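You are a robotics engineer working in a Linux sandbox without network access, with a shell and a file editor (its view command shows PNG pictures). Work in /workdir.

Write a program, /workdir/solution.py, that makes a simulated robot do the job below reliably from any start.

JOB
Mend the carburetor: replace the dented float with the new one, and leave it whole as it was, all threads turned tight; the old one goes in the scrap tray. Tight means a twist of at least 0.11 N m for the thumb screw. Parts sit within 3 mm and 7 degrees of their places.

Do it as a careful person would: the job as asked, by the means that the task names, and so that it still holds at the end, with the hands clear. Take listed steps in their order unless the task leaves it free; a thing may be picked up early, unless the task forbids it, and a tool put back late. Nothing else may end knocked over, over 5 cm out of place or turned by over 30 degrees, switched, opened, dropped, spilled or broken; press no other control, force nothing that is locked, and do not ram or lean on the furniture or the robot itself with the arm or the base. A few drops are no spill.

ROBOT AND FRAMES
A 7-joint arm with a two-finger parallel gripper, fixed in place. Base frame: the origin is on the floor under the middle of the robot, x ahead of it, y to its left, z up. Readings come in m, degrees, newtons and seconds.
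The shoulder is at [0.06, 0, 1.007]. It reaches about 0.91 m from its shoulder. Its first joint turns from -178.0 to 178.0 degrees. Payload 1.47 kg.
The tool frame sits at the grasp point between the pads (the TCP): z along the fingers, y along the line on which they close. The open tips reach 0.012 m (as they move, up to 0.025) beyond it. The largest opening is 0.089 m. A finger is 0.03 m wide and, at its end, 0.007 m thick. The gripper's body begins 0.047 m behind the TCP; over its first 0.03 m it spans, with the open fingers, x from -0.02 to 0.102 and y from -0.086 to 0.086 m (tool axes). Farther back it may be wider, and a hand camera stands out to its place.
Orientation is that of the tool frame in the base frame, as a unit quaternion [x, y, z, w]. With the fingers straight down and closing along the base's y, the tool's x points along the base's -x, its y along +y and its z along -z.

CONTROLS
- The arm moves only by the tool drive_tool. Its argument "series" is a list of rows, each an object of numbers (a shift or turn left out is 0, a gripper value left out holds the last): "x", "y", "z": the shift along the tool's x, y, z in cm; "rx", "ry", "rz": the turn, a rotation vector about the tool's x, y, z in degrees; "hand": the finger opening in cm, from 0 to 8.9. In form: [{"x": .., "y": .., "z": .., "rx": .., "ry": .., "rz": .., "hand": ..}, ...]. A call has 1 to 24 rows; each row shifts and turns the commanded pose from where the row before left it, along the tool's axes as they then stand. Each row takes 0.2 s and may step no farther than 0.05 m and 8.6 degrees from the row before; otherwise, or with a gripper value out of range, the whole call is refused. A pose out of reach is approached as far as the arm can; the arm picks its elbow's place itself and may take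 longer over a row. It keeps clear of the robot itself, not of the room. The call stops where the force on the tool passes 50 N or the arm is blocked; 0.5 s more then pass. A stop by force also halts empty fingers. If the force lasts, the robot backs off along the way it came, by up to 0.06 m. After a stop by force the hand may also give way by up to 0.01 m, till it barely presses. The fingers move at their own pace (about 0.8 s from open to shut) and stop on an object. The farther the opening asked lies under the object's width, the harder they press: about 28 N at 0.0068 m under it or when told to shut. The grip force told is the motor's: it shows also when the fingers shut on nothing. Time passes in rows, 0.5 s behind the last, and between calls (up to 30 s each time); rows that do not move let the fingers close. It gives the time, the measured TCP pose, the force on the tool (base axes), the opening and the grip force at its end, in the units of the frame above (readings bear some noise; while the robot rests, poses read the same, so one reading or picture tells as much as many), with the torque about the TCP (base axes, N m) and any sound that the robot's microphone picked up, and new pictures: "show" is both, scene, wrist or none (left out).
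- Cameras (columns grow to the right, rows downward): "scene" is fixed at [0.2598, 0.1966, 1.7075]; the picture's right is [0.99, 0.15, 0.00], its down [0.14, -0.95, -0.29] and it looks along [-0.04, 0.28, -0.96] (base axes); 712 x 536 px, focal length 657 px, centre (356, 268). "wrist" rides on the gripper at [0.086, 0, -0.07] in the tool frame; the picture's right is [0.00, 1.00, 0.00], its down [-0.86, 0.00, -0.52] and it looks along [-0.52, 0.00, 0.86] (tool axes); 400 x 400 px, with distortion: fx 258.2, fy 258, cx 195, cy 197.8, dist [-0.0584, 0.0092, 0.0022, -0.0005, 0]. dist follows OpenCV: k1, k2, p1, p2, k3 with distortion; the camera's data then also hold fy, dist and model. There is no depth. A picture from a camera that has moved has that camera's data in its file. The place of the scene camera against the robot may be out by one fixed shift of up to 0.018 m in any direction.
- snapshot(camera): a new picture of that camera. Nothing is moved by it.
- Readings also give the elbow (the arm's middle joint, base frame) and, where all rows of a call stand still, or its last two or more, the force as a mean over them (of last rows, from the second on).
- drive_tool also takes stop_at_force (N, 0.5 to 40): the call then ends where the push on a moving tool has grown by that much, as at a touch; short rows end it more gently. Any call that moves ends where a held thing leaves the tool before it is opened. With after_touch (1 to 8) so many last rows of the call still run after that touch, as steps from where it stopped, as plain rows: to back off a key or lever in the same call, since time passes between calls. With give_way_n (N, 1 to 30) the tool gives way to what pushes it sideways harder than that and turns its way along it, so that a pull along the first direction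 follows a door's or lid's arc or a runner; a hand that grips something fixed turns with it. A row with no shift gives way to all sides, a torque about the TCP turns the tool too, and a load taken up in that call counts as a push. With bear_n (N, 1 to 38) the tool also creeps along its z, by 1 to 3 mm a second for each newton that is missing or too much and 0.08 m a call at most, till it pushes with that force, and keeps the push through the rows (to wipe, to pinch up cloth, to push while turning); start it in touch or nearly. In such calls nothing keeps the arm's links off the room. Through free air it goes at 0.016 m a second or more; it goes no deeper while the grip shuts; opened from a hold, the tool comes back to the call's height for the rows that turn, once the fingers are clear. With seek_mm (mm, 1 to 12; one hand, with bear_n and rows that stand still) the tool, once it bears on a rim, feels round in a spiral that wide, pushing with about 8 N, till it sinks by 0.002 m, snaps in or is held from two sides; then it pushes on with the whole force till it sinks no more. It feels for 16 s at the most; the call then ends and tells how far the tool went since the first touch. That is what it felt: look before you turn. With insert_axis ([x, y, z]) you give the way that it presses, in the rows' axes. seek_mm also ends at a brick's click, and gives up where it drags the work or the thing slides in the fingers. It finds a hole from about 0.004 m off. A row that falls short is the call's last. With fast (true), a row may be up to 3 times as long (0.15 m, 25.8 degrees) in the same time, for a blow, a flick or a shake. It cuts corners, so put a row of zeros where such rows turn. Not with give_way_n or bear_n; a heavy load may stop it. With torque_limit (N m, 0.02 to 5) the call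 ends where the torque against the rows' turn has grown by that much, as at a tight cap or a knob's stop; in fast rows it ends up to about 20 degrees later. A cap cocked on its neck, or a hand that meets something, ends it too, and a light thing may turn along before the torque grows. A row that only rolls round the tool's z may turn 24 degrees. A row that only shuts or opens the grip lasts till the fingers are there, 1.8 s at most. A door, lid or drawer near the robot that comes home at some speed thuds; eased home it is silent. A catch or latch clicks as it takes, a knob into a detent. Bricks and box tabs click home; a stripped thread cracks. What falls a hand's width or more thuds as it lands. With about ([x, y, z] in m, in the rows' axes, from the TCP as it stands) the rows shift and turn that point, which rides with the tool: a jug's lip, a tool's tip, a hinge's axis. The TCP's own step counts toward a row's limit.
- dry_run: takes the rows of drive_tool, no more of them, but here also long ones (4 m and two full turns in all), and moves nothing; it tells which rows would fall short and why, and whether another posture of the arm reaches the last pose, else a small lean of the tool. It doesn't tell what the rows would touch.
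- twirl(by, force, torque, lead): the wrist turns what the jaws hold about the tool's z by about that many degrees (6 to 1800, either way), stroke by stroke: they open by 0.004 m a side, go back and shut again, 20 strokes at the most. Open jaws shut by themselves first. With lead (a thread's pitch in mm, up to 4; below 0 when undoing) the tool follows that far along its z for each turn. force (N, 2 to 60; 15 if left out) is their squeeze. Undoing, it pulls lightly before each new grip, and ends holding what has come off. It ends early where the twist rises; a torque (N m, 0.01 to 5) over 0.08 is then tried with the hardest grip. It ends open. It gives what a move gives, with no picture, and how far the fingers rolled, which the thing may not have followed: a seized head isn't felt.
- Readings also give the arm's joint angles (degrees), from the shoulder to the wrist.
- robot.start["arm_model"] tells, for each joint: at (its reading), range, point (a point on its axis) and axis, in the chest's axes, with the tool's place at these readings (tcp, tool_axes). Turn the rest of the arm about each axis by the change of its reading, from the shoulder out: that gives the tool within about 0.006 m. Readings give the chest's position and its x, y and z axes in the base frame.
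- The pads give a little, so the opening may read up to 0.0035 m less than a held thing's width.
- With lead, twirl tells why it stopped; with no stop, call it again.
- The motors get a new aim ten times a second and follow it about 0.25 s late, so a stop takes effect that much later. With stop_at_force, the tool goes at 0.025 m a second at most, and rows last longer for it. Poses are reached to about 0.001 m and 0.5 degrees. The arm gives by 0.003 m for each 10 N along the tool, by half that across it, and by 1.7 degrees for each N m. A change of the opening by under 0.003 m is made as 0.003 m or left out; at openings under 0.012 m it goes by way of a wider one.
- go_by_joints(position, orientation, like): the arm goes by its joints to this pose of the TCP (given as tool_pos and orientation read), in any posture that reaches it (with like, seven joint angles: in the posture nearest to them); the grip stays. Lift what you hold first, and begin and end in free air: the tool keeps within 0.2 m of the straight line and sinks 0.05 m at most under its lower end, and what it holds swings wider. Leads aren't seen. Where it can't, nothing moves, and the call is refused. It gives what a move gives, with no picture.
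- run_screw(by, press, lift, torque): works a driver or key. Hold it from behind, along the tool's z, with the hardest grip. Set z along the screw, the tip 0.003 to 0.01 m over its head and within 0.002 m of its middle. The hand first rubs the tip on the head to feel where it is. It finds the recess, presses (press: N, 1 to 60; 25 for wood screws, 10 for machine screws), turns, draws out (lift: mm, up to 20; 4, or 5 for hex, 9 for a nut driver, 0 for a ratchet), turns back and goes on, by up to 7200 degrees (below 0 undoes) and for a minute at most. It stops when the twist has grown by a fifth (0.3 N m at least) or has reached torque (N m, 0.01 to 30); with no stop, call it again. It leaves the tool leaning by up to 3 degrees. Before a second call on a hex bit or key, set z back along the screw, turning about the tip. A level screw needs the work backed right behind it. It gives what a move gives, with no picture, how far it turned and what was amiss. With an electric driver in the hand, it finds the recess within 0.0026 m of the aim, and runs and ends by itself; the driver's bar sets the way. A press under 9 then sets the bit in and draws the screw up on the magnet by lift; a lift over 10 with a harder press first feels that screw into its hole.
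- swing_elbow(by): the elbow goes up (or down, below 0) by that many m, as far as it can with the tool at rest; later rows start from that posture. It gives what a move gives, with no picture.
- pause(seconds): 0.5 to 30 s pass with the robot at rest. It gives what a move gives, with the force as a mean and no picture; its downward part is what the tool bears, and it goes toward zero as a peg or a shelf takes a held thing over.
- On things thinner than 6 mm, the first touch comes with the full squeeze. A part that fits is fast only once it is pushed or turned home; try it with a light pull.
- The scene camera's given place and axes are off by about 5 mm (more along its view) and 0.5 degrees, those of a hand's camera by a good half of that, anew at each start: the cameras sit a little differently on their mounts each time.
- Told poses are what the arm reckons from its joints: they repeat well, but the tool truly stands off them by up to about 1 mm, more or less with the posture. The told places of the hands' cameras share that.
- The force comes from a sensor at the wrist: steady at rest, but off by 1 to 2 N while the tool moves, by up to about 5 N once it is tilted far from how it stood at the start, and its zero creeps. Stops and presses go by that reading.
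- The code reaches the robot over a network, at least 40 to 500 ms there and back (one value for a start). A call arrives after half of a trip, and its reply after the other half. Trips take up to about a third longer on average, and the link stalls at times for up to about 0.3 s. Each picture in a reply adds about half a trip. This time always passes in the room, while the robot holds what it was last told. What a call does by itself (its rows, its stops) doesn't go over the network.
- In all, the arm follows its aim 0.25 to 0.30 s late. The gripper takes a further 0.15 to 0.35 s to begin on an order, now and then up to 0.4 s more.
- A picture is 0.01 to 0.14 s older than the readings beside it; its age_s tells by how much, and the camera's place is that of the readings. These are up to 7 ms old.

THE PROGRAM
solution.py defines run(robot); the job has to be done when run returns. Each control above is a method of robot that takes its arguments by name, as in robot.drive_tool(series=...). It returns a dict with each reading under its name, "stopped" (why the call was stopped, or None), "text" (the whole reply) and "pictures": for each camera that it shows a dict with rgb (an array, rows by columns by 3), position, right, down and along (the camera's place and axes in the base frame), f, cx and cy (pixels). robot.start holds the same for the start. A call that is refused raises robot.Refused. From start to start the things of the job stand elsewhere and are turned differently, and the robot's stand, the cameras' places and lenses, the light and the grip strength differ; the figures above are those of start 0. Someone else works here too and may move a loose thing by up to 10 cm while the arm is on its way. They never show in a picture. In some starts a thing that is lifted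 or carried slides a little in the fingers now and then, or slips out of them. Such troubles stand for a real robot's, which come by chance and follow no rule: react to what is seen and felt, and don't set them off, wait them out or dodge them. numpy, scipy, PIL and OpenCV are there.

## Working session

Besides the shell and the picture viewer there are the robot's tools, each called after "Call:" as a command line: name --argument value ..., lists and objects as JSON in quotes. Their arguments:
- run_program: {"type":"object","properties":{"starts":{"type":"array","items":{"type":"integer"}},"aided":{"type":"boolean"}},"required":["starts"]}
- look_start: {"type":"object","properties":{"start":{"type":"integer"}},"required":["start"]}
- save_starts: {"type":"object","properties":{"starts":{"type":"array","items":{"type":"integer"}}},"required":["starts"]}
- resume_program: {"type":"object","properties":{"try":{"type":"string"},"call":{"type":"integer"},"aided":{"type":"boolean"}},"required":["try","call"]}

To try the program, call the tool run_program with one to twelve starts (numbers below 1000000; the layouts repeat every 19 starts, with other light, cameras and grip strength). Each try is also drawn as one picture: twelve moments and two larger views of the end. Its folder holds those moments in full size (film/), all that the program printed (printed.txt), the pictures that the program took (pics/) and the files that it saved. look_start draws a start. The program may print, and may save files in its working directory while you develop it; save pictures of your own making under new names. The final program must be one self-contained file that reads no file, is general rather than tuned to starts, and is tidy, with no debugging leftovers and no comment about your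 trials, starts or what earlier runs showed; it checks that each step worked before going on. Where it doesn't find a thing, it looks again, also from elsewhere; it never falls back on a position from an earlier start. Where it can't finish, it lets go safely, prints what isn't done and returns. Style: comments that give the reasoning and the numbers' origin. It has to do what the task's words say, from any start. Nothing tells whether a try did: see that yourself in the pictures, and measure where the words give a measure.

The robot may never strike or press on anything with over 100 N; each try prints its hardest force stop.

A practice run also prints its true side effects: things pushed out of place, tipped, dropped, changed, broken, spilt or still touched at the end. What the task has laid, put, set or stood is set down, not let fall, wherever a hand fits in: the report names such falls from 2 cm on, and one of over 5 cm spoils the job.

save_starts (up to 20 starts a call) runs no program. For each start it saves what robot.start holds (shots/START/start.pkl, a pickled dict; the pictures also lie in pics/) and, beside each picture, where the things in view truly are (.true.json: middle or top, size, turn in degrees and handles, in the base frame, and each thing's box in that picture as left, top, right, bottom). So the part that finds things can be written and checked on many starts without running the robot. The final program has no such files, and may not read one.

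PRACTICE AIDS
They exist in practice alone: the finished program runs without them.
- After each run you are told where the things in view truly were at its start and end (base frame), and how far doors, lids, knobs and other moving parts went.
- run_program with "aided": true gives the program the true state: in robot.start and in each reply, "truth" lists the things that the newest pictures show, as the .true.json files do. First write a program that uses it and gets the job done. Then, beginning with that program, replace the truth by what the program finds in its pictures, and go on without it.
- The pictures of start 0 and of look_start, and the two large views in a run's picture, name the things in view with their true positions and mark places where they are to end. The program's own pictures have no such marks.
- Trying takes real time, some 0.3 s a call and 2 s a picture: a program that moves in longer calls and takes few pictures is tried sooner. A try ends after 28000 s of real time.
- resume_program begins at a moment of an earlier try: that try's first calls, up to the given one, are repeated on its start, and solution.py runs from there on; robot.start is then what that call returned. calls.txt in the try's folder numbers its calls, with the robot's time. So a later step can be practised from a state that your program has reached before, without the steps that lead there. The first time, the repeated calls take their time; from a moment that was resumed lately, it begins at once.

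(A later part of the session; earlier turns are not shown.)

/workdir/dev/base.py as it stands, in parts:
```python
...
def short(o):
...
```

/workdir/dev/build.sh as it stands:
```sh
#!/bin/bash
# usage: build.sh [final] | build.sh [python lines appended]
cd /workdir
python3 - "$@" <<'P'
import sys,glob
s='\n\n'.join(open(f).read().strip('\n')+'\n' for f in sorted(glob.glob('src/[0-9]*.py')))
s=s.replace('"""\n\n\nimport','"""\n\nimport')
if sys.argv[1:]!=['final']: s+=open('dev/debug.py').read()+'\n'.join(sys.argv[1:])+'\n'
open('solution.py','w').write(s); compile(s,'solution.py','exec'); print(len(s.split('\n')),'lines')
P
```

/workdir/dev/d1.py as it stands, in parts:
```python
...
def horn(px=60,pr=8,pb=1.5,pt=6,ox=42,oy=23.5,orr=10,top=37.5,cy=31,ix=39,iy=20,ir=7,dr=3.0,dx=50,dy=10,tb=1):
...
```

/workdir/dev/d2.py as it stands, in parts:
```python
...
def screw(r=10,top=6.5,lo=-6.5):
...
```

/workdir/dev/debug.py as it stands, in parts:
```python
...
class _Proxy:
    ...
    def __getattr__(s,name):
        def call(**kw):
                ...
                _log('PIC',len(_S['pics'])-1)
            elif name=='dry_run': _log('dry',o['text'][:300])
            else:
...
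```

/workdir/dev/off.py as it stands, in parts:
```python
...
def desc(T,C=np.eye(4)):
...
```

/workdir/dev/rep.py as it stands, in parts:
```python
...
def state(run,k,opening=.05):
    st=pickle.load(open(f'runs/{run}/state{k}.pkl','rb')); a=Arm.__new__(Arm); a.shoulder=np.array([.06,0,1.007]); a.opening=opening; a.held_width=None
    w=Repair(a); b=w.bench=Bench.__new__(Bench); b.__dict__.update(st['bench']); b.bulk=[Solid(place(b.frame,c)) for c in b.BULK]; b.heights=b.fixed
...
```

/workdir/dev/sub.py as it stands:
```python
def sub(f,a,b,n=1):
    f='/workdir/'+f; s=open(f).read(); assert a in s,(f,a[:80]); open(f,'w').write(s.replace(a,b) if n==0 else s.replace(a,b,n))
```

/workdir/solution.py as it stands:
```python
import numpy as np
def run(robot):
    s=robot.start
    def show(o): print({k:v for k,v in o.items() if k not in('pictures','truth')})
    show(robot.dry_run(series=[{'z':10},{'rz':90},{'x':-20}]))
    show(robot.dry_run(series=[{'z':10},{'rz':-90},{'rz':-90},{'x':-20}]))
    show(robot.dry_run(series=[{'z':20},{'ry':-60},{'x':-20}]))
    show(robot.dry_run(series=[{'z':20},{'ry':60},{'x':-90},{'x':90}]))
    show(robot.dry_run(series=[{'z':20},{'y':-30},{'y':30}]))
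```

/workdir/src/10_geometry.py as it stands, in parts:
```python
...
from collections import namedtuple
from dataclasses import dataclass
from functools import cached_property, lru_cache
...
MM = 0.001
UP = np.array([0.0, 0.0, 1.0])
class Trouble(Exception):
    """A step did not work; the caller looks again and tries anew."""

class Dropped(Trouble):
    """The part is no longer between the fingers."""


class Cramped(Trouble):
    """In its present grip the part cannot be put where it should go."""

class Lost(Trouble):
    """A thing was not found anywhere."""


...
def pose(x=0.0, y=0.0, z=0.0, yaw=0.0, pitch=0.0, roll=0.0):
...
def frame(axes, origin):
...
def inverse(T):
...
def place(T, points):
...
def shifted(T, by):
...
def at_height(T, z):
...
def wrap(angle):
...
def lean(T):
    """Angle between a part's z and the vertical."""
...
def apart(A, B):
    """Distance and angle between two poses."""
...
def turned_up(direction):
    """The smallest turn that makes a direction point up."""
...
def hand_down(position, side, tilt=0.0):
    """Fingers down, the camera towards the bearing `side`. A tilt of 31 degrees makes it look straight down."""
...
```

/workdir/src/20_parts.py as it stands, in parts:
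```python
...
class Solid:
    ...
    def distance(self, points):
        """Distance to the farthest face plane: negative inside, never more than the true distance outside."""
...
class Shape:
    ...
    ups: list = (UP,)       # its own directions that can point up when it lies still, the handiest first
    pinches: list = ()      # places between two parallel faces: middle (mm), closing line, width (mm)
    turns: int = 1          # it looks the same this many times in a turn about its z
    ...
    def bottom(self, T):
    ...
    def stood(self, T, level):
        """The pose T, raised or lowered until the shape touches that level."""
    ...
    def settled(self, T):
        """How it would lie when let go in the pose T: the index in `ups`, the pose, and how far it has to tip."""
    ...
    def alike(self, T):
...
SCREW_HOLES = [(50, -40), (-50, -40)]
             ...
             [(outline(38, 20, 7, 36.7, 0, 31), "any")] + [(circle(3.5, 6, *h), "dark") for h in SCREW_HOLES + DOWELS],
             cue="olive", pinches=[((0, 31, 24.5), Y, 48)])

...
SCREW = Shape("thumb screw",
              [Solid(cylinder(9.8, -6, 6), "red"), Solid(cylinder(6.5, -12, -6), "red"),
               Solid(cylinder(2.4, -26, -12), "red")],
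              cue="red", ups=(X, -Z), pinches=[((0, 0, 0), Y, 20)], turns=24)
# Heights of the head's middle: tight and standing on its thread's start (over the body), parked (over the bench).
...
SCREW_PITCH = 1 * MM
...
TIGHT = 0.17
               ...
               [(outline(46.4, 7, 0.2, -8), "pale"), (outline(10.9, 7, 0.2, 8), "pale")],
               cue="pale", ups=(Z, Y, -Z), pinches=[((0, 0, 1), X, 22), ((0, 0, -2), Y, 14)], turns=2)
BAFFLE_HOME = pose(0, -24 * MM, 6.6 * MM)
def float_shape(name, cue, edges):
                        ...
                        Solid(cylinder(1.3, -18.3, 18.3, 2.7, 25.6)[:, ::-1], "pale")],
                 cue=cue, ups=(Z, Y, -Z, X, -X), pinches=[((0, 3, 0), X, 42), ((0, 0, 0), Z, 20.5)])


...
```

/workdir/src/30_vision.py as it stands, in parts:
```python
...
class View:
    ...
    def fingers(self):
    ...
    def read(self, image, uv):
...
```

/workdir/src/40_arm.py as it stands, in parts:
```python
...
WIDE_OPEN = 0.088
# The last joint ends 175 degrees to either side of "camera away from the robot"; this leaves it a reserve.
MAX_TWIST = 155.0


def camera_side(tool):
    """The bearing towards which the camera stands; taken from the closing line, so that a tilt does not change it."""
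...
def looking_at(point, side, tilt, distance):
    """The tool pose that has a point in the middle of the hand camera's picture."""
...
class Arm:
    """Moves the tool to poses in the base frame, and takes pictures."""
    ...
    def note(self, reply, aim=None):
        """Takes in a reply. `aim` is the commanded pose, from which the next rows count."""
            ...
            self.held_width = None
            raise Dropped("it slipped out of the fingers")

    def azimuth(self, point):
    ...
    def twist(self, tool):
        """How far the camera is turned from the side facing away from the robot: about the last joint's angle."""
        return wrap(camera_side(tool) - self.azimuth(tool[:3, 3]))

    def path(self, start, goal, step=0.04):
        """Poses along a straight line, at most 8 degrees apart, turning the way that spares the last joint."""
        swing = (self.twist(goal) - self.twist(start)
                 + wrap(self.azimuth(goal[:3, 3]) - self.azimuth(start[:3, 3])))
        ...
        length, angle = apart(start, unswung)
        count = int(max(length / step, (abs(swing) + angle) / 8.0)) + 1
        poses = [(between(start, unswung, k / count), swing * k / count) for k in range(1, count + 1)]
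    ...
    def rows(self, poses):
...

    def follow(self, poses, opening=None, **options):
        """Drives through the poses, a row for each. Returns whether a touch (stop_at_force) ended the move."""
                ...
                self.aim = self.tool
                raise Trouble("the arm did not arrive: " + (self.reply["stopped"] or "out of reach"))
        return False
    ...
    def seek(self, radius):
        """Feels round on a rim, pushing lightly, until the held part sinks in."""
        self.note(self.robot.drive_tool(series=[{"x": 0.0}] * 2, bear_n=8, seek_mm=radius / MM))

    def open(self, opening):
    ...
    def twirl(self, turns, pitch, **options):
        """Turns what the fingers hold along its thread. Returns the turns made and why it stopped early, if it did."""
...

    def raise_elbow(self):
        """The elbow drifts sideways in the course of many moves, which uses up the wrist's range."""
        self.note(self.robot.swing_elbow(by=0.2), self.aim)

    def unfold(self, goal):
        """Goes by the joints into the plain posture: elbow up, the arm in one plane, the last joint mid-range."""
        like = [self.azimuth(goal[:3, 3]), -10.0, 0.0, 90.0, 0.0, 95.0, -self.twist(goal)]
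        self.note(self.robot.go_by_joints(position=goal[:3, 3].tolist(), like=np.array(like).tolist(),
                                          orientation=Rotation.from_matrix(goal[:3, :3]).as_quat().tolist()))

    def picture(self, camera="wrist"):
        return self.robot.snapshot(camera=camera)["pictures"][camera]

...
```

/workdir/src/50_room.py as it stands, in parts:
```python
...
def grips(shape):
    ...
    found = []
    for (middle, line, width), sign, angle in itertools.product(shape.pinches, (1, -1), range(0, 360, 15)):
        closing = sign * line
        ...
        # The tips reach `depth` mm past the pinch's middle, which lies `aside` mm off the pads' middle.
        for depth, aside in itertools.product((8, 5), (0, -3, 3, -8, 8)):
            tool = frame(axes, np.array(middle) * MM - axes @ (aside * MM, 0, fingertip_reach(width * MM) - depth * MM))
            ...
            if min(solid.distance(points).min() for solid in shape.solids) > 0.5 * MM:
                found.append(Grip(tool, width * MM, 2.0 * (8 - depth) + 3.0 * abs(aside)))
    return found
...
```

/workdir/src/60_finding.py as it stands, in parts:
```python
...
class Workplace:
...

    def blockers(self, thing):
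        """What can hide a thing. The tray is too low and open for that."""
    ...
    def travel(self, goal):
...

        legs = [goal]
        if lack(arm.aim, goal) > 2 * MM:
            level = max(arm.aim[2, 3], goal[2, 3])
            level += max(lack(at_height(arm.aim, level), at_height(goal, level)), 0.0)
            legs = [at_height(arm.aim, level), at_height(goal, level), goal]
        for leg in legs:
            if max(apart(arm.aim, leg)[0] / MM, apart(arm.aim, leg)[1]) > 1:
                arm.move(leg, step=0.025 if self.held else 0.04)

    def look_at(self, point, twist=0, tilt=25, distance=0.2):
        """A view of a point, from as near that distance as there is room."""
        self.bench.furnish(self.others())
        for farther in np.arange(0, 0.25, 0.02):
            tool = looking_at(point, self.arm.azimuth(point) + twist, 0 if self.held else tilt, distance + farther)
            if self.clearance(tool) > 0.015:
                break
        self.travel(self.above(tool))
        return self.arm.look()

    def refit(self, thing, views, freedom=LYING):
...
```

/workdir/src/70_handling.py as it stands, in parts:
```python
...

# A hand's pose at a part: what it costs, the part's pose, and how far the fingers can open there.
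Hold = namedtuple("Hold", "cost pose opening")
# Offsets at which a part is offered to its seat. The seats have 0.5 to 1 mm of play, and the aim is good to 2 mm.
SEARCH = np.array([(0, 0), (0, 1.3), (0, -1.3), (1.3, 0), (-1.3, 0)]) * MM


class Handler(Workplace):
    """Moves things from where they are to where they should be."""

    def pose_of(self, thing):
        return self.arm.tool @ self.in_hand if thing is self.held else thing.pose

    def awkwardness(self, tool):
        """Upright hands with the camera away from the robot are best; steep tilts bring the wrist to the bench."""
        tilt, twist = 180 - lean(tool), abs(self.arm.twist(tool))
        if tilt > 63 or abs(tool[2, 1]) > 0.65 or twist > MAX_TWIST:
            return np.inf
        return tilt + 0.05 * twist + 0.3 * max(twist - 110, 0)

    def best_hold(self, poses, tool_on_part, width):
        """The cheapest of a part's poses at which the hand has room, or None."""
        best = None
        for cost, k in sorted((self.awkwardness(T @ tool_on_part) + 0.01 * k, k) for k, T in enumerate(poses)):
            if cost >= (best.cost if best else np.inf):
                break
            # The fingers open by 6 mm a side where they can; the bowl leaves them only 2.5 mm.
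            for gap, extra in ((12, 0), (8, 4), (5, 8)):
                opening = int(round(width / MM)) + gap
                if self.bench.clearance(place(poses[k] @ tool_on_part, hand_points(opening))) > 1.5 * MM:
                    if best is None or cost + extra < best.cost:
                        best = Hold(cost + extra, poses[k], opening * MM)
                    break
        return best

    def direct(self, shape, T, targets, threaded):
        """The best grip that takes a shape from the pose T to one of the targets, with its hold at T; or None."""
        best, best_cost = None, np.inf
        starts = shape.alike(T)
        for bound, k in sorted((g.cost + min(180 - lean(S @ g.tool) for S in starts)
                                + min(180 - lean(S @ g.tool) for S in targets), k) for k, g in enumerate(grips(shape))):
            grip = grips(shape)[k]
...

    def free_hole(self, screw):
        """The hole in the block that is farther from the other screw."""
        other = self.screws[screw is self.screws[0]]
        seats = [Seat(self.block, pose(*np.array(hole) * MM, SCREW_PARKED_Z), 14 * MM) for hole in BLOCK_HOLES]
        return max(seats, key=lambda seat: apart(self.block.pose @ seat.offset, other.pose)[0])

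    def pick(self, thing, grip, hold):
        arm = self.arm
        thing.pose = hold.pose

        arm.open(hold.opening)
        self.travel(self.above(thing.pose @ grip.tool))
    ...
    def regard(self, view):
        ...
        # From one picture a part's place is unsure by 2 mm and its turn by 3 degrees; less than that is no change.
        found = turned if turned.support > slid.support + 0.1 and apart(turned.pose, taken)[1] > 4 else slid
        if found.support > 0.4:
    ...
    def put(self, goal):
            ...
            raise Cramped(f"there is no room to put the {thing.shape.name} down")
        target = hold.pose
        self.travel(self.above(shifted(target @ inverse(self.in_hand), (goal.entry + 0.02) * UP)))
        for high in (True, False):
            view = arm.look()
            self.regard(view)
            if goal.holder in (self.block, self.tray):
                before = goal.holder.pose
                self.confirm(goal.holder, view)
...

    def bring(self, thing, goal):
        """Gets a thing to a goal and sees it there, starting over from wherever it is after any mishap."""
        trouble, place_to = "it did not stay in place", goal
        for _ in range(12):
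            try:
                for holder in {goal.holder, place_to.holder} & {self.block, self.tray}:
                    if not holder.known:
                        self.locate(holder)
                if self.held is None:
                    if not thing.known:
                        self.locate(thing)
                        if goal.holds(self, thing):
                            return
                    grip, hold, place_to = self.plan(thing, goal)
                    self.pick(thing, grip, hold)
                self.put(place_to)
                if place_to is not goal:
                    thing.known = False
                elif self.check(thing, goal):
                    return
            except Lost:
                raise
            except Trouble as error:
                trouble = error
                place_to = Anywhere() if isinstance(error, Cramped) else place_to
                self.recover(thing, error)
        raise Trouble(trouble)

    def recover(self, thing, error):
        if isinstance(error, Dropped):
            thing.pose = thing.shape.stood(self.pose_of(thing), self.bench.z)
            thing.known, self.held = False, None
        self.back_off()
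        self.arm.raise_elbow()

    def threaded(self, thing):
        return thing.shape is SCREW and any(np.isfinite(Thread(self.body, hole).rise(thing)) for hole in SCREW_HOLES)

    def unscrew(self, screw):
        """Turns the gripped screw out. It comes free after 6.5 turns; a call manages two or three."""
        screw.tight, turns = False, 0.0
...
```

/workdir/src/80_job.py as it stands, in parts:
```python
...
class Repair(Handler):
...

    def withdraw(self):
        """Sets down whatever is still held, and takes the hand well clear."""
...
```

```bash
cd /workdir; cp -r src dev/src_016; cat > src/00_head.py <<'P'
"""Replaces the dented float of a carburetor with a new one.

The hand camera is calibrated on the carburetor itself, and every part is placed by fitting its shape to the edges in
pictures. One routine, Handler.bring, moves each part: it finds it, picks a grip for which the hand has room at both
ends, sets it down by touch, and looks whether it is in place. After any mishap (a part moved, slid or dropped) it
starts over from wherever the part then is.
"""
P
python3 - <<'P'
exec(open('dev/sub.py').read())
# ---- arm
sub('src/40_arm.py','''# The last joint ends 175 degrees to either side of "camera away from the robot"; this leaves it a reserve.
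MAX_TWIST = 155.0
''','''# The last joint ends 175 degrees to either side of "camera away from the robot"; this leaves it a reserve.
MAX_TWIST = 162.0
# From the TCP back to the wrist's middle, as the arm model gives it.
WRIST_BACK = 0.25
''')
sub('src/40_arm.py','''        """How far the camera is turned from the side facing away from the robot: about the last joint's angle."""
        return wrap(camera_side(tool) - self.azimuth(tool[:3, 3]))

    def path(self, start, goal, step=0.04):
        """Poses along a straight line, at most 8 degrees apart, turning the way that spares the last joint."""
''','''        """How far the camera is turned from the side facing away from the robot: about minus the last joint's angle."""
        twist = wrap(camera_side(tool) - self.azimuth(tool[:3, 3]))
        if abs(wrap(camera_side(tool) - camera_side(self.aim))) > 3:
            return twist
        # With the elbow swung aside, the hand as it stands may be wound up past 180 degrees.
        wound = -self.reply["joint angles"][6]
        return wound + wrap(twist - wound)

    def wrist_radius(self, tool):
        """How far the wrist would be from the robot's middle."""
        return np.hypot(*(place(tool, (0, 0, -WRIST_BACK)) - self.shoulder)[:2])

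    def path(self, start, goal, step=0.04, turn=8.0):
        """Poses along a straight line, at most `turn` degrees apart, turning the way that spares the last joint."""
''')
sub('src/40_arm.py','(abs(swing) + angle) / 8.0)','(abs(swing) + angle) / turn)')
sub('src/40_arm.py','''    def follow(self, poses''','''    def reaches(self, poses):
        """Whether the arm could go from pose to pose without meeting itself or the end of a joint."""
        way = [T for ends in zip([self.aim] + poses, poses) for T in self.path(*ends, step=0.5, turn=75)]
        return "would fall short" not in self.robot.dry_run(series=self.rows(way))

    def follow(self, poses''')
sub('src/40_arm.py','''        self.note(self.robot.drive_tool(series=[{"x": 0.0}] * 2, bear_n=8, seek_mm=radius / MM))''',
'''        down = (-UP @ self.tool[:3, :3]).tolist()
        self.note(self.robot.drive_tool(series=[{"x": 0.0}] * 2, bear_n=8, seek_mm=radius / MM, insert_axis=down))''')
sub('src/40_arm.py','''    def raise_elbow(self):
        """The elbow drifts sideways in the course of many moves, which uses up the wrist's range."""
        self.note(self.robot.swing_elbow(by=0.2), self.aim)

''','')
sub('src/10_geometry.py','''class Lost(''','''class OutOfReach(Trouble):
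    """The arm cannot take the hand where it should go."""


class Lost(''')
sub('src/40_arm.py','''                raise Trouble("the arm did not arrive: " + (self.reply["stopped"] or "out of reach"))''',
'''                raise Trouble(self.reply["stopped"]) if self.reply["stopped"] else OutOfReach("the arm fell short")''')
# ---- parts
sub('src/20_parts.py','middle (mm), closing line, width (mm)','middle (mm), closing line, width (mm), dislike')
sub('src/20_parts.py','pinches=[((0, 31, 24.5), Y, 48)]','pinches=[((0, 31, 24.5), Y, 48, 0)]')
sub('src/20_parts.py','''cue="red", ups=(X, -Z), pinches=[((0, 0, 0), Y, 20)], turns=24)''','''cue="red", ups=(X, -Z), turns=24,
              pinches=[((0, 0, 0), Y, 20, 0), ((0, 0, -3), Y, 20, 15), ((0, 0, -10), Z, 32.5, 40)])''')
sub('src/20_parts.py','pinches=[((0, 0, 1), X, 22), ((0, 0, -2), Y, 14)]','pinches=[((0, 0, 1), X, 22, 0), ((0, 0, -2), Y, 14, 0)]')
sub('src/20_parts.py','''cue=cue, ups=(Z, Y, -Z, X, -X), pinches=[((0, 3, 0), X, 42), ((0, 0, 0), Z, 20.5)])''','''cue=cue, ups=(Z, Y, -Z, X, -X),
                 pinches=[((0, 3, 0), X, 42, 0), ((0, 0, 0), Z, 20.5, 0), ((0, 6.5, 0), Y, 40.7, 60)])''')
sub('src/50_room.py','for (middle, line, width), sign, angle in','for (middle, line, width, dislike), sign, angle in')
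sub('src/50_room.py','2.0 * (8 - depth) + 3.0','dislike + 2.0 * (8 - depth) + 3.0')
# ---- finding
sub('src/60_finding.py','''        legs = [goal]
        if lack(arm.aim, goal) > 2 * MM:
            level = max(arm.aim[2, 3], goal[2, 3])
            level += max(lack(at_height(arm.aim, level), at_height(goal, level)), 0.0)
            legs = [at_height(arm.aim, level), at_height(goal, level), goal]
        for leg in legs:''','''        legs = [goal]
        if lack(arm.aim, goal) > 2 * MM:
            level = max(arm.aim[2, 3], goal[2, 3])
            level += max(lack(at_height(arm.aim, level), at_height(goal, level)), 0.0)
            legs = [at_height(arm.aim, level), at_height(goal, level), goal]
        if not arm.reaches(legs):
            raise OutOfReach("the arm cannot get there")
        for leg in legs:''')
sub('src/60_finding.py','''        """A view of a point, from as near that distance as there is room."""
        self.bench.furnish(self.others())
        for farther in np.arange(0, 0.25, 0.02):
            tool = looking_at(point, self.arm.azimuth(point) + twist, 0 if self.held else tilt, distance + farther)
            if self.clearance(tool) > 0.015:
                break
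        self.travel(self.above(tool))
        return self.arm.look()
''','''        """A view of a point, from as near that side and distance as there is room and the arm reaches."""
        self.bench.furnish(self.others())
        side = np.copysign(1, twist)
        for twist, tilt in [(twist, 0 if self.held else tilt), (twist, 0), (twist + 40 * side, 0), (50 * side, -15)]:
            for farther in np.arange(0, 0.25, 0.02):
                tool = looking_at(point, self.arm.azimuth(point) + twist, tilt, distance + farther)
                if self.clearance(tool) > 0.015:
                    break
            with suppress(OutOfReach):
                self.travel(self.above(tool))
                return self.arm.look()
        raise OutOfReach("the arm cannot bring the camera there")
''')
sub('src/10_geometry.py','from dataclasses','from contextlib import suppress\nfrom dataclasses')
sub('src/60_finding.py','''    def blockers(self, thing):''','''    def neighbours(self, thing):
        """The things on the bench that stand nearer to a thing than an open finger is thick, nearest first."""
        points = place(thing.pose, part_points(thing.shape))
        gaps = [(min(solid.distance(points).min() for solid in other.solids()), other) for other in self.others(thing)
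                if other.shape.bottom(other.pose) < self.bench.z + 2 * MM]
        return [other for gap, other in sorted(gaps, key=lambda pair: pair[0]) if gap < 25 * MM]

    def blockers(self, thing):''')
P
python3 - <<'P'
s=open('/workdir/src/70_handling.py').read()
a=s.index('# A hand\'s pose at a part'); b=s.index('    def free_hole')
new='''# A hand's pose at a part: what it costs, the part's pose, and how far the fingers can open there.
Hold = namedtuple("Hold", "cost pose opening")
# One move of a thing: in which grip, the holds at its start and end, and to which place.
Move = namedtuple("Move", "thing grip start end goal")
# Offsets at which a part is offered to its seat. The seats have 0.5 to 1 mm of play, and the aim is good to 2 mm.
SEARCH = np.array([(0, 0), (0, 1.3), (0, -1.3), (1.3, 0), (-1.3, 0)]) * MM


class Planner(Workplace):
    """Chooses grips and places."""

    def __init__(self, arm):
        super().__init__(arm)
        # Tool poses that the arm was found not to reach.
        self.unreachable = []

    def pose_of(self, thing):
        return self.arm.tool @ self.in_hand if thing is self.held else thing.pose

    def threaded(self, thing):
        return thing.shape is SCREW and any(np.isfinite(Thread(self.body, hole).rise(thing)) for hole in SCREW_HOLES)

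    def awkwardness(self, tool):
        """Upright hands with the camera away from the robot are best. Steep tilts bring the wrist down to the bench,
        and within 0.2 m of the robot's middle it meets the robot."""
        tilt, twist, radius = 180 - lean(tool), abs(self.arm.twist(tool)), self.arm.wrist_radius(tool)
        if tilt > 63 or abs(tool[2, 1]) > 0.65 or twist > MAX_TWIST or radius < 0.2:
            return np.inf
        if any(length < 0.04 and angle < 20 for length, angle in (apart(tool, T) for T in self.unreachable)):
            return np.inf
        return tilt + 0.05 * twist + 0.3 * max(twist - 110, 0) + 200 * max(0.28 - radius, 0)

    def best_hold(self, poses, tool_on_part, width):
        """The cheapest of a part's poses at which the hand has room, or None."""
        best = None
        for cost, k in sorted((self.awkwardness(T @ tool_on_part) + 0.01 * k, k) for k, T in enumerate(poses)):
            if cost >= (best.cost if best else np.inf):
                break
            # The fingers open by 6 mm a side where they can; the bowl leaves them only 2.5 mm.
            for gap, extra in ((12, 0), (8, 4), (5, 8)):
                opening = int(round(width / MM)) + gap
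                if self.bench.clearance(place(poses[k] @ tool_on_part, hand_points(opening))) > 1.5 * MM:
                    if best is None or cost + extra < best.cost:
                        best = Hold(cost + extra, poses[k], opening * MM)
                    break
        return best

    def direct(self, thing, T, goal, targets):
        """The best move that takes a thing from the pose T to one of the goal's targets, or None."""
        best, best_cost = None, np.inf
        starts, choice = thing.shape.alike(T), grips(thing.shape)
        if isinstance(goal, Thread) or self.threaded(thing):
            # A screw is turned about the tool's axis, so it must be on it.
            choice = [g for g in choice if lean(g.tool) > 179 and np.hypot(*g.tool[:2, 3]) < 0.1 * MM]

        def least_tilt(poses, grip):
            return min((np.degrees(np.arccos(np.clip(-S[2, :3] @ grip.tool[:3, 2], -1, 1))) for S in poses), default=180)

        for bound, k in sorted((g.cost + least_tilt(starts, g) + least_tilt(targets, g), k)
                               for k, g in enumerate(choice)):
            if bound >= min(best_cost, 200):
                break
            grip = choice[k]
            start = self.best_hold(starts, grip.tool, grip.width)
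            end = start and self.best_hold(targets, grip.tool, grip.width)
            if end and grip.cost + start.cost + end.cost < best_cost:
                best, best_cost = Move(thing, grip, start, end, goal), grip.cost + start.cost + end.cost
        return best

    def detour(self, thing, goal, targets):
        """A move to a layover on the bench from which the goal is nearer at hand, or None."""
        shape, options = thing.shape, []
        way_up, _, tip = shape.settled(thing.pose)
        way_up = way_up if tip < 20 else len(shape.ups)
        spots = self.bench.free_spots(np.abs(shape.points).max() + 0.01, 3)
        picks = {}
        for grip in sorted(grips(shape), key=lambda g: g.cost):
            key = (grip.tool[:3, :3].round(2) + 0.0).tobytes()
            if not picks.get(key, (None, None))[1]:
                picks[key] = grip, self.best_hold(shape.alike(thing.pose), grip.tool, grip.width)
        for grip, start in picks.values():
            for tilt, roll in [(t, 0) for t in range(-15, 61, 15)] + [(0, 40), (0, -40)] if start else []:
                T = hand_down(np.zeros(3), 0, tilt) @ pose(roll=roll) @ frame(grip.tool[:3, :3].T, np.zeros(3))
                k, rest, tip = shape.settled(T)
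                # Let go within 16 degrees of a face, it tips onto that face by itself.
                if tip > 16 or 0 < k >= way_up:
                    continue
                for (rank, spot), twist in itertools.product(enumerate(spots), (0, 45, -45, 90, -90, 135, -135)):
                    there = pose(*spot, yaw=self.arm.azimuth(spot) + twist)
                    cost = 500 * k + grip.cost + start.cost + tip + 5 * rank + self.awkwardness(there @ T @ grip.tool)
                    options.append((cost, k, grip, start, shape.stood(there @ T, self.bench.z),
                                    shape.stood(there @ rest, self.bench.z)))
        hopeless = set()
        for _, k, grip, start, T, rest in sorted(options, key=lambda option: option[0]):
            key = (rest.round(2) + 0.0).tobytes()
            end = key not in hopeless and self.best_hold([T], grip.tool, grip.width)
            if end and (k > 0 or self.direct(thing, rest, goal, targets)):
                return Move(thing, grip, start, end, Layover(T))
            if end:
                hopeless.add(key)
        return None

    def moves(self, thing, goal):
        """Moves that get a thing to its goal or nearer to it, best first; None for a kind that has no room."""
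        self.bench.furnish(self.others(thing))
        if self.threaded(thing):
            thing.pose = pose(*thing.pose[:3, 3])
        # A screw that cannot be taken from straight above is first stood in the block.
        for goal in [goal] + ([self.free_hole(thing)] if isinstance(goal, Thread) else []):
            targets = goal.targets(self, thing)
            yield self.direct(thing, thing.pose, goal, targets)
        if self.threaded(thing):
            return
        yield self.detour(thing, goal, targets)
        # A thing that is hemmed in gets room: a loose neighbour is set aside, or else the thing itself in any grip.
        for loose in [other for other in self.neighbours(thing) if other.shape.pinches] + [thing]:
            self.bench.furnish(self.others())
            targets = Anywhere().targets(self, loose)
            self.bench.furnish(self.others(loose))
            yield self.direct(loose, loose.pose, Anywhere(), targets)

    def plan(self, thing, goal):
        """The best move for a thing that the arm can really make."""
        for _ in range(12):
            move = next(filter(None, self.moves(thing, goal)), None)
            if move is None:
                break
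            start, end = move.start.pose @ move.grip.tool, move.end.pose @ move.grip.tool
            way = [self.above(start), start, self.above(start), self.above(end), end]
            if self.arm.reaches(way):
                return move
            self.unreachable.append(end if self.arm.reaches(way[:2]) else start)
        thing.known = False
        raise OutOfReach(f"there is no way to take the {thing.shape.name}")

'''
s=s[:a]+new+s[b:]
s=s.replace('''    def pick(self, thing, grip, hold):
        arm = self.arm
        thing.pose = hold.pose

''','''
class Handler(Planner):
    """Moves things from where they are to where they should be."""

    def pick(self, thing, grip, hold):
        arm = self.arm
        thing.pose = hold.pose
''')
s=s.replace("turned.support > slid.support + 0.1 and","turned.support > max(slid.support + 0.15, 0.7) and")
a=s.index('    def bring(self')
s=s[:a]+'''    def bring(self, thing, goal):
        """Gets a thing to a goal and sees it there, starting over from wherever it is after any mishap."""
        trouble, moved, place_to = "it did not stay in place", thing, goal
        self.unreachable = []
        for _ in range(16):
            try:
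                for holder in {goal.holder, place_to.holder} & {self.block, self.tray}:
                    if not holder.known:
                        self.locate(holder)
                if self.held is None:
                    if not thing.known:
                        self.locate(thing)
                        if goal.holds(self, thing):
                            return
                        # Whatever it has come to lie against may have been knocked.
                        for other in self.neighbours(thing):
                            self.locate(other)
                    moved, grip, hold, _, place_to = self.plan(thing, goal)
                    self.pick(moved, grip, hold)
                self.put(place_to)
                if place_to is not goal:
                    self.locate(moved) if moved is not thing else setattr(thing, "known", False)
                elif self.check(thing, goal):
                    return
            except Lost:
                raise
            except Trouble as error:
                trouble = error
                place_to = Anywhere() if isinstance(error, Cramped) else place_to
                self.recover(error)
        raise Trouble(trouble)

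    def recover(self, error):
        if isinstance(error, Dropped):
            self.held.pose = self.held.shape.stood(self.pose_of(self.held), self.bench.z)
            self.held.known, self.held = False, None
        self.back_off()
        if isinstance(error, OutOfReach):
            # The elbow wanders in the course of many moves, which uses up the joints' ranges. It is set right
            # higher up than anything on the bench.
            middle = self.bench.frame[:3, 3]
            clear = hand_down(middle + 0.27 * UP, self.arm.azimuth(middle))
            with suppress(OutOfReach):
                self.travel(at_height(self.arm.aim, clear[2, 3]))
            self.arm.unfold(clear)
            self.unreachable = []

    def strokes(self, turns, **options):
        """One spell of twirling. Returns the turns made and why it stopped early, if it did."""
        arm, height = self.arm, self.arm.tool[2, 3]
        made, why = arm.twirl(turns, SCREW_PITCH, **options)
        if not why:
            # Near the last joint's end the hand creeps up the screw, so it is put back in height and turned back.
            back = pose(yaw=np.copysign(60, arm.reply["joint angles"][6]))[:3, :3] @ arm.tool[:3, :3]
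            arm.move(at_height(frame(back, arm.tool[:3, 3]), height - made * SCREW_PITCH))
        return made, why

    def unscrew(self, screw):
        """Turns the gripped screw out. It comes free after 6.5 turns; a spell manages two or three."""
        screw.tight, turns = False, 0.0
        while turns > -10:
            made, why = self.strokes(-5)
            if "come off" in why:
                return
            turns += min(made, -1)
        screw.known = False
        raise Trouble("the thumb screw does not come out")

    def screw_in(self, screw):
        """Turns the held screw in until it is tight. After 8.5 turns the fingertips would near the air horn."""
        self.held, left = None, 8.5
        while left > 0.2 and not screw.tight:
            made, why = self.strokes(min(left, 5), torque=TIGHT)
            screw.tight = "rose to the torque asked" in why
            screw.pose = shifted(screw.pose, -made * SCREW_PITCH * UP)
            left -= max(made, 0.5)
'''
s=s.replace('''                if place_to is not goal:
                    self.locate(moved) if moved is not thing else setattr(thing, "known", False)
                elif self.check(thing, goal):
                    return
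''','''                if moved is not thing:
                    self.locate(moved)
                elif place_to is not goal:
                    thing.known = False
                elif self.check(thing, goal):
                    return
''')
s=s.replace('''        target = hold.pose
        self.travel(self.above(shifted(target @ inverse(self.in_hand), (goal.entry + 0.02) * UP)))
''','''        target = hold.pose
        try:
            self.travel(self.above(shifted(target @ inverse(self.in_hand), (goal.entry + 0.02) * UP)))
        except OutOfReach:
            self.unreachable.append(target @ inverse(self.in_hand))
            raise Trouble(f"the arm cannot put the {thing.shape.name} down like that")
''')
open('/workdir/src/70_handling.py','w').write(s)
P
sed -i 's/^_wrap(Repair,.plan.*/_wrap(Repair,"plan",lambda s,r,t,g:f"{r.thing.shape.name if r.thing is not t else str()} grip {_d(r.grip.tool,np.eye(4))} cost {r.grip.cost}+{r.start.cost:.0f}+{r.end.cost:.0f} tool {_d(r.start.pose@r.grip.tool)} to {_d(r.end.pose@r.grip.tool)} open {r.start.opening} -> {type(r.goal).__name__}")/' dev/debug.py
sed -i "s/elif name=='dry_run': _log('dry',o\['text'\]\[:300\])/elif name=='dry_run': 'would fall short' in o and _log('dry',o['text'][:150])/" dev/debug.py
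sed -i "s/a.held_width=None$/a.held_width=None; a.aim=a.tool=hand_down([.4,0,1.1],1.234); a.reply={'joint angles':[0]*7}; a.reaches=lambda p:True/" dev/rep.py
grep -n "def threaded" src/70_handling.py; dev/build.sh
```

```text
112:    def threaded(self, thing):
1845 lines
```

```bash
cd /workdir; python3 - <<'P'
exec(open('dev/sub.py').read())
f='src/70_handling.py'
sub(f,'''        trouble, moved, place_to = "it did not stay in place", thing, goal
        self.unreachable = []
        for _ in range(16):
            try:
                for holder''','''        trouble, moved, place_to = None, thing, goal
        self.unreachable = []
        for _ in range(16):
            try:
                if trouble:
                    self.recover(trouble)
                    trouble = None
                for holder''')
sub(f,'''                place_to = Anywhere() if isinstance(error, Cramped) else place_to
                self.recover(error)
        raise Trouble(trouble)

    def recover(self, error):
        if isinstance(error, Dropped):
            self.held.pose = self.held.shape.stood(self.pose_of(self.held), self.bench.z)
            self.held.known, self.held = False, None
        self.back_off()
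        if isinstance(error, OutOfReach):''','''                place_to = Anywhere() if isinstance(error, Cramped) else place_to
        raise trouble or Trouble(f"the {thing.shape.name} does not stay in place")

    def recover(self, trouble):
        """Brings the hand and what is known of the held thing into a state from which to start over."""
        if self.held and not self.arm.held_width:
            self.held.pose = self.held.shape.stood(self.pose_of(self.held), self.bench.z)
            self.held.known, self.held = False, None
        self.back_off()
        if isinstance(trouble, OutOfReach):''')
sub('src/10_geometry.py','''class Dropped(Trouble):
    """The part is no longer between the fingers."""


''','')
sub('src/40_arm.py','raise Dropped(','raise Trouble(')
sub('src/40_arm.py','''        self.note(self.robot.go_by_joints(position=goal[:3, 3].tolist(), like=np.array(like).tolist(),
                                          orientation=Rotation.from_matrix(goal[:3, :3]).as_quat().tolist()))''',
'''        try:
            self.note(self.robot.go_by_joints(position=goal[:3, 3].tolist(), like=np.array(like).tolist(),
                                              orientation=Rotation.from_matrix(goal[:3, :3]).as_quat().tolist()))
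        except self.robot.Refused:
            self.move(goal)''')
f='src/80_job.py'
s=open(f).read(); a=s.index('    def withdraw')
s=s[:a]+'''    def attempt(self, step):
        """Does a step, and once more from the beginning if it has failed."""
        try:
            step()
        except Trouble as trouble:
            if self.bench:
                self.recover(trouble)
            step()

    def withdraw(self):
        """Sets down whatever is still held, and takes the hand well clear."""
        for _ in range(3):
            try:
                if self.bench:
                    self.recover(None)
                    if self.held:
                        self.put(Anywhere())
                    self.travel(self.above(self.arm.aim, 0.12))
                return
            except (Trouble, self.arm.robot.Refused) as trouble:
                print(f"While withdrawing: {trouble}.")


def run(robot):
    repair = Repair(Arm(robot))
    steps = repair.steps()
    try:
        while steps:
            repair.attempt(steps[0][1])
            steps.pop(0)
    except (Trouble, robot.Refused) as trouble:
        print(f"Stopped: {trouble}. Not done: {'; '.join(name for name, _ in steps)}.")
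    repair.withdraw()
'''
open(f,'w').write(s)
P
cat > dev/t12.py <<'P'
# Monte Carlo: can a dropped thing be brought to its goal by planning alone?
import sys,time; args=sys.argv[1:]; sys.argv=['x']
exec(open('dev/rep.py').read())
from multiprocessing import Pool
def trial(a):
    run,k,name,seed=a; rng=np.random.default_rng(seed); w=state(run,k); C=w.bench.frame
    t={'screw':w.screws[0],'float':w.new_float,'baffle':w.baffle,'horn':w.horn}[name]
    goal={'screw':Thread(w.body,SCREW_HOLES[0]),'float':Seat(w.body,FLOAT_HOME,.009),'baffle':Seat(w.body,BAFFLE_HOME,.006),'horn':Seat(w.body,np.eye(4),.007)}[name]
    w.bench.furnish(w.others(t))
    while True:
        up=t.shape.ups[rng.choice(len(t.shape.ups),p={'screw':[.85,.15],'float':[.4,.1,.4,.05,.05],'baffle':[.3,.6,.1],'horn':[1]}[name])]
        T=t.shape.stood(C@pose(rng.uniform(-.2 if name!='screw' else -.1,.26),rng.uniform(-.17,.14),0,yaw=rng.uniform(0,360))@turned_up(up),w.bench.z)
        if w.bench.clearance(place(T,part_points(t.shape)))>-.0005: break
    t.pose=T; seq=[]; t0=time.process_time()
    for _ in range(8):
        try: m=w.plan(t,goal)
        except Trouble: seq.append('FAIL'); break
        seq.append(type(m.goal).__name__[:3]+('*' if m.thing is not t else '')+'%d/%d'%(180-lean(m.start.pose@m.grip.tool),180-lean(m.end.pose@m.grip.tool)))
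        if m.goal is goal: break
        P=m.end.pose; m.thing.pose=P if isinstance(m.goal,Seat) else m.thing.shape.stood(m.thing.shape.settled(P)[1],w.bench.z)
    else: seq.append('FAIL')
    return desc(T,C).round().astype(int).tolist(),up.tolist(),seq,round(time.process_time()-t0)
if __name__=='__main__':
    run,k,name,n=args
    with Pool() as p: R=p.map(trial,[(run,int(k),name,s) for s in range(int(n))],1)
    from collections import Counter
    print(Counter(' '.join(x[:3] for x in r[2]) for r in R).most_common(),'cpu max',max(r[3] for r in R))
    for r in [r for r in R if 'FAIL' in r[2]][:12]+R[:3]: print(r)
P
nproc; export OMP_NUM_THREADS=1; time python3 dev/t12.py 016_start4 1 screw 60
```

```text
2
Still running in the background as job /tmp/bash_jobs.1000/17917304b604 (pid 4452).
multiprocessing/pool.py:48: UserWarning: Gimbal lock detected. Setting third angle to zero since it is not possible to uniquely determine all angles.
  return list(map(*args))
```

```bash
cd /workdir; kill -- -$(cat /tmp/bash_jobs.1000/17917304b604/pid); export OMP_NUM_THREADS=1; cat > dev/t13.py <<'P'
import sys,cProfile,pstats,warnings; warnings.simplefilter('ignore')
src=open('dev/t12.py').read().split("if __name__")[0]; exec(src)
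pr=cProfile.Profile(); pr.enable()
for s in range(2): print(trial(('016_start4',1,'screw',s)))
pr.disable(); pstats.Stats(pr).sort_stats('cumtime').print_stats(16)
P
timeout 500 python3 dev/t13.py | cut -c1-150 | grep -v "^$"
```

```text
(no output)
```

```bash
cd /workdir; pkill -f dev/t1[23].py; export OMP_NUM_THREADS=1; cat > dev/t13.py <<'P'
import sys,time,warnings; warnings.simplefilter('ignore'); sys.argv=['x']
exec(open('dev/rep.py').read())
w=state('016_start4',1); C=w.bench.frame; t=w.screws[0]
t0=time.time(); G=grips(SCREW); print(len(G),'grips',time.time()-t0,flush=True)
t.pose=SCREW.stood(C@pose(.25,-.0,0,yaw=30)@turned_up(X),w.bench.z); w.bench.furnish(w.others(t))
goal=w.free_hole(t); targets=goal.targets(w,t)
for g in G:
    a=180-lean(g.tool)
    if 44<a<76 and g.cost<32 and abs(g.tool[1,1]-1)<.01:
        s=w.best_hold(SCREW.alike(t.pose),g.tool,g.width); e=w.best_hold(targets,g.tool,g.width)
        print(desc(g.tool).round(),g.cost,s and round(s.cost),e and round(e.cost),flush=True)
print(time.time()-t0)
P
timeout 100 python3 -u dev/t13.py | cut -c1-150 | awk 'NR<2 || !/None None/' | head -70
```

```text
1440 grips 0.6913473606109619
[-20.   0.   2. 180.  75. 180.] 15.0 16 None
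[-22.   0.  -3. 180.  75. 180.] 30.0 16 None
[-21.   0.   3. 180.  60. 180.] 30.0 31 None
[-20.   0.   9. 180.  45. 180.] 30.0 46 None
[  6.   0.  18. 180. -45. 180.] 24.0 None 45
[  9.   0.  20. 180. -45. 180.] 30.0 None 45
[ 11.   0.  15. 180. -60. 180.] 24.0 None 61
[ 13.   0.  17. 180. -60. 180.] 30.0 None 61
[ 20.   0.   2. 180. -75. 180.] 15.0 37 None
[ 22.   0.  -3. 180. -75. 180.] 30.0 37 None
[-20.   0.  -1. 180.  75. 180.] 30.0 16 None
[ 20.   0.  -1. 180. -75. 180.] 30.0 37 None
1.829153299331665pkill: only one pattern can be provided
Try `pkill --help' for more information.
```

```bash
cd /workdir; ps aux | grep "dev/t1" | grep -v grep | awk '{print $2}' | xargs -r kill; export OMP_NUM_THREADS=1; python3 - <<'P'
exec(open('dev/sub.py').read())
sub('src/50_room.py','itertools.product((8, 5), (0, -3, 3, -8, 8))','itertools.product((8, 5, 3), (0, -4, 4, -8, 8))')
sub('src/50_room.py','dislike + 2.0 * (8 - depth) + 3.0 * abs(aside)','dislike + 0.7 * (8 - depth) ** 2 + 2.5 * abs(aside)')
f='src/70_handling.py'
sub(f,'''        tilt, twist, radius = 180 - lean(tool), abs(self.arm.twist(tool)), self.arm.wrist_radius(tool)
        if tilt > 63 or abs(tool[2, 1]) > 0.65 or twist > MAX_TWIST or radius < 0.2:
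            return np.inf
        if any(length < 0.04 and angle < 20 for length, angle in (apart(tool, T) for T in self.unreachable)):
            return np.inf
''','''        tilt = 180 - lean(tool)
        if tilt > MAX_TILT or abs(tool[2, 1]) > 0.65:
            return np.inf
        twist, radius = abs(self.arm.twist(tool)), self.arm.wrist_radius(tool)
        gaps = [apart(tool, T) for T in self.unreachable]
        if twist > MAX_TWIST or radius < 0.2 or any(length < 0.04 and angle < 20 for length, angle in gaps):
            return np.inf
''')
sub(f,'''# Offsets at which''','''# Tilted further from upright, the hand's body comes down to the bench.
MAX_TILT = 63.0
# Offsets at which''')
sub(f,'''        """Upright hands with the camera away from the robot are best. Steep tilts bring the wrist down to the bench,
        and within 0.2 m of the robot's middle it meets the robot."""''','''        """Upright hands with the camera away from the robot are best. Within 0.2 m of its middle a wrist meets it."""''')
s=open(f).read(); a=s.index('        def least_tilt'); b=s.index('    def detour')
s=s[:a]+'''        # No grip can cost less than its two tilts, which spares trying most of them.
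        fingers = np.array([grip.tool[:3, 2] for grip in choice])
        tilts = np.array([np.degrees(np.arccos(np.clip(-fingers @ np.array(poses)[:, 2, :3].T, -1, 1))).min(axis=1)
                          for poses in (starts, targets)])
        bounds = np.where(tilts.max(axis=0) > MAX_TILT, np.inf, tilts.sum(axis=0) + [grip.cost for grip in choice])
        for k in np.argsort(bounds):
            if bounds[k] >= best_cost:
                break
            grip = choice[k]
            start = self.best_hold(starts, grip.tool, grip.width)
            end = start and self.best_hold(targets, grip.tool, grip.width)
            if end and grip.cost + start.cost + end.cost < best_cost:
                best, best_cost = Move(thing, grip, start, end, goal), grip.cost + start.cost + end.cost
        return best

'''+s[b:]
open(f,'w').write(s)
sub(f,'''        best, best_cost = None, np.inf
        starts, choice''','''        if not targets:
            return None
        best, best_cost = None, np.inf
        starts, choice''')
sub(f,'''            end = key not in hopeless and self''','''            end = key not in hopeless and len(hopeless) < 15 and self''')
sub(f,'''        # A screw that cannot be taken from straight above is first stood in the block.
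        for goal in [goal] + ([self.free_hole(thing)] if isinstance(goal, Thread) else []):
''','''        # A screw that cannot be taken from straight above is first stood in the block. The slanted fingers then
        # reach below its head, so it is let go when it is half way in.
        for goal in [goal] + ([self.free_hole(thing, 7 * MM)] if thing.shape is SCREW else []):
''')
sub(f,'''    def free_hole(self, screw):
        """The hole in the block that is farther from the other screw."""
        other = self.screws[screw is self.screws[0]]
        seats = [Seat(self.block, pose(*np.array(hole) * MM, SCREW_PARKED_Z), 14 * MM) for hole in BLOCK_HOLES]
''','''    def free_hole(self, screw, short=0.0):
        """The hole in the block that is farther from the other screw, to be entered all the way or stopping short."""
        other = self.screws[screw is self.screws[0]]
        seats = [Seat(self.block, pose(*np.array(hole) * MM, SCREW_PARKED_Z + short), 14 * MM - short)
                 for hole in BLOCK_HOLES]
''')
P
sed -i "s/^import sys,time;/import sys,time,warnings; warnings.simplefilter('ignore');/" dev/t12.py
time timeout 400 python3 -u dev/t12.py 016_start4 1 screw 6
```

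```text
[('Lay Sea Thr', 3), ('Sea Thr', 1), ('FAI', 1), ('Any Lay Sea Thr', 1)] cpu max 17
([111, 59, -105, -16, -90, 0], [1.0, 0.0, 0.0], ['FAIL'], 9)
([-3, -157, -105, 6, -90, 0], [1.0, 0.0, 0.0], ['Sea60/30', 'Thr0/0'], 2)
([242, -125, -105, -18, -90, 0], [1.0, 0.0, 0.0], ['Lay0/0', 'Sea60/30', 'Thr0/0'], 9)
([162, -112, -105, 20, -90, 0], [1.0, 0.0, 0.0], ['Lay0/0', 'Sea60/30', 'Thr0/0'], 10)
real	0m29.068s
user	0m55.587s
sys	0m0.184s
```

```bash
cd /workdir; dev/build.sh; export OMP_NUM_THREADS=1; time timeout 500 python3 -u dev/t12.py 016_start4 1 screw 50
```

```text
1863 lines
[('Lay Sea Thr', 36), ('Sea Thr', 8), ('FAI', 4), ('Any Lay Sea Thr', 2)] cpu max 18
([111, 59, -105, -16, -90, 0], [1.0, 0.0, 0.0], ['FAIL'], 9)
([105, 112, -105, 92, -90, 0], [1.0, 0.0, 0.0], ['FAIL'], 10)
([65, 120, -105, -19, -90, 0], [1.0, 0.0, 0.0], ['FAIL'], 8)
([43, 107, -105, 145, -90, 0], [1.0, 0.0, 0.0], ['FAIL'], 10)
([-3, -157, -105, 6, -90, 0], [1.0, 0.0, 0.0], ['Sea60/30', 'Thr0/0'], 2)
([242, -125, -105, -18, -90, 0], [1.0, 0.0, 0.0], ['Lay0/0', 'Sea60/30', 'Thr0/0'], 9)
([162, -112, -105, 20, -90, 0], [1.0, 0.0, 0.0], ['Lay0/0', 'Sea60/30', 'Thr0/0'], 10)
real	3m26.346s
user	6m42.467s
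sys	0m0.488s
```

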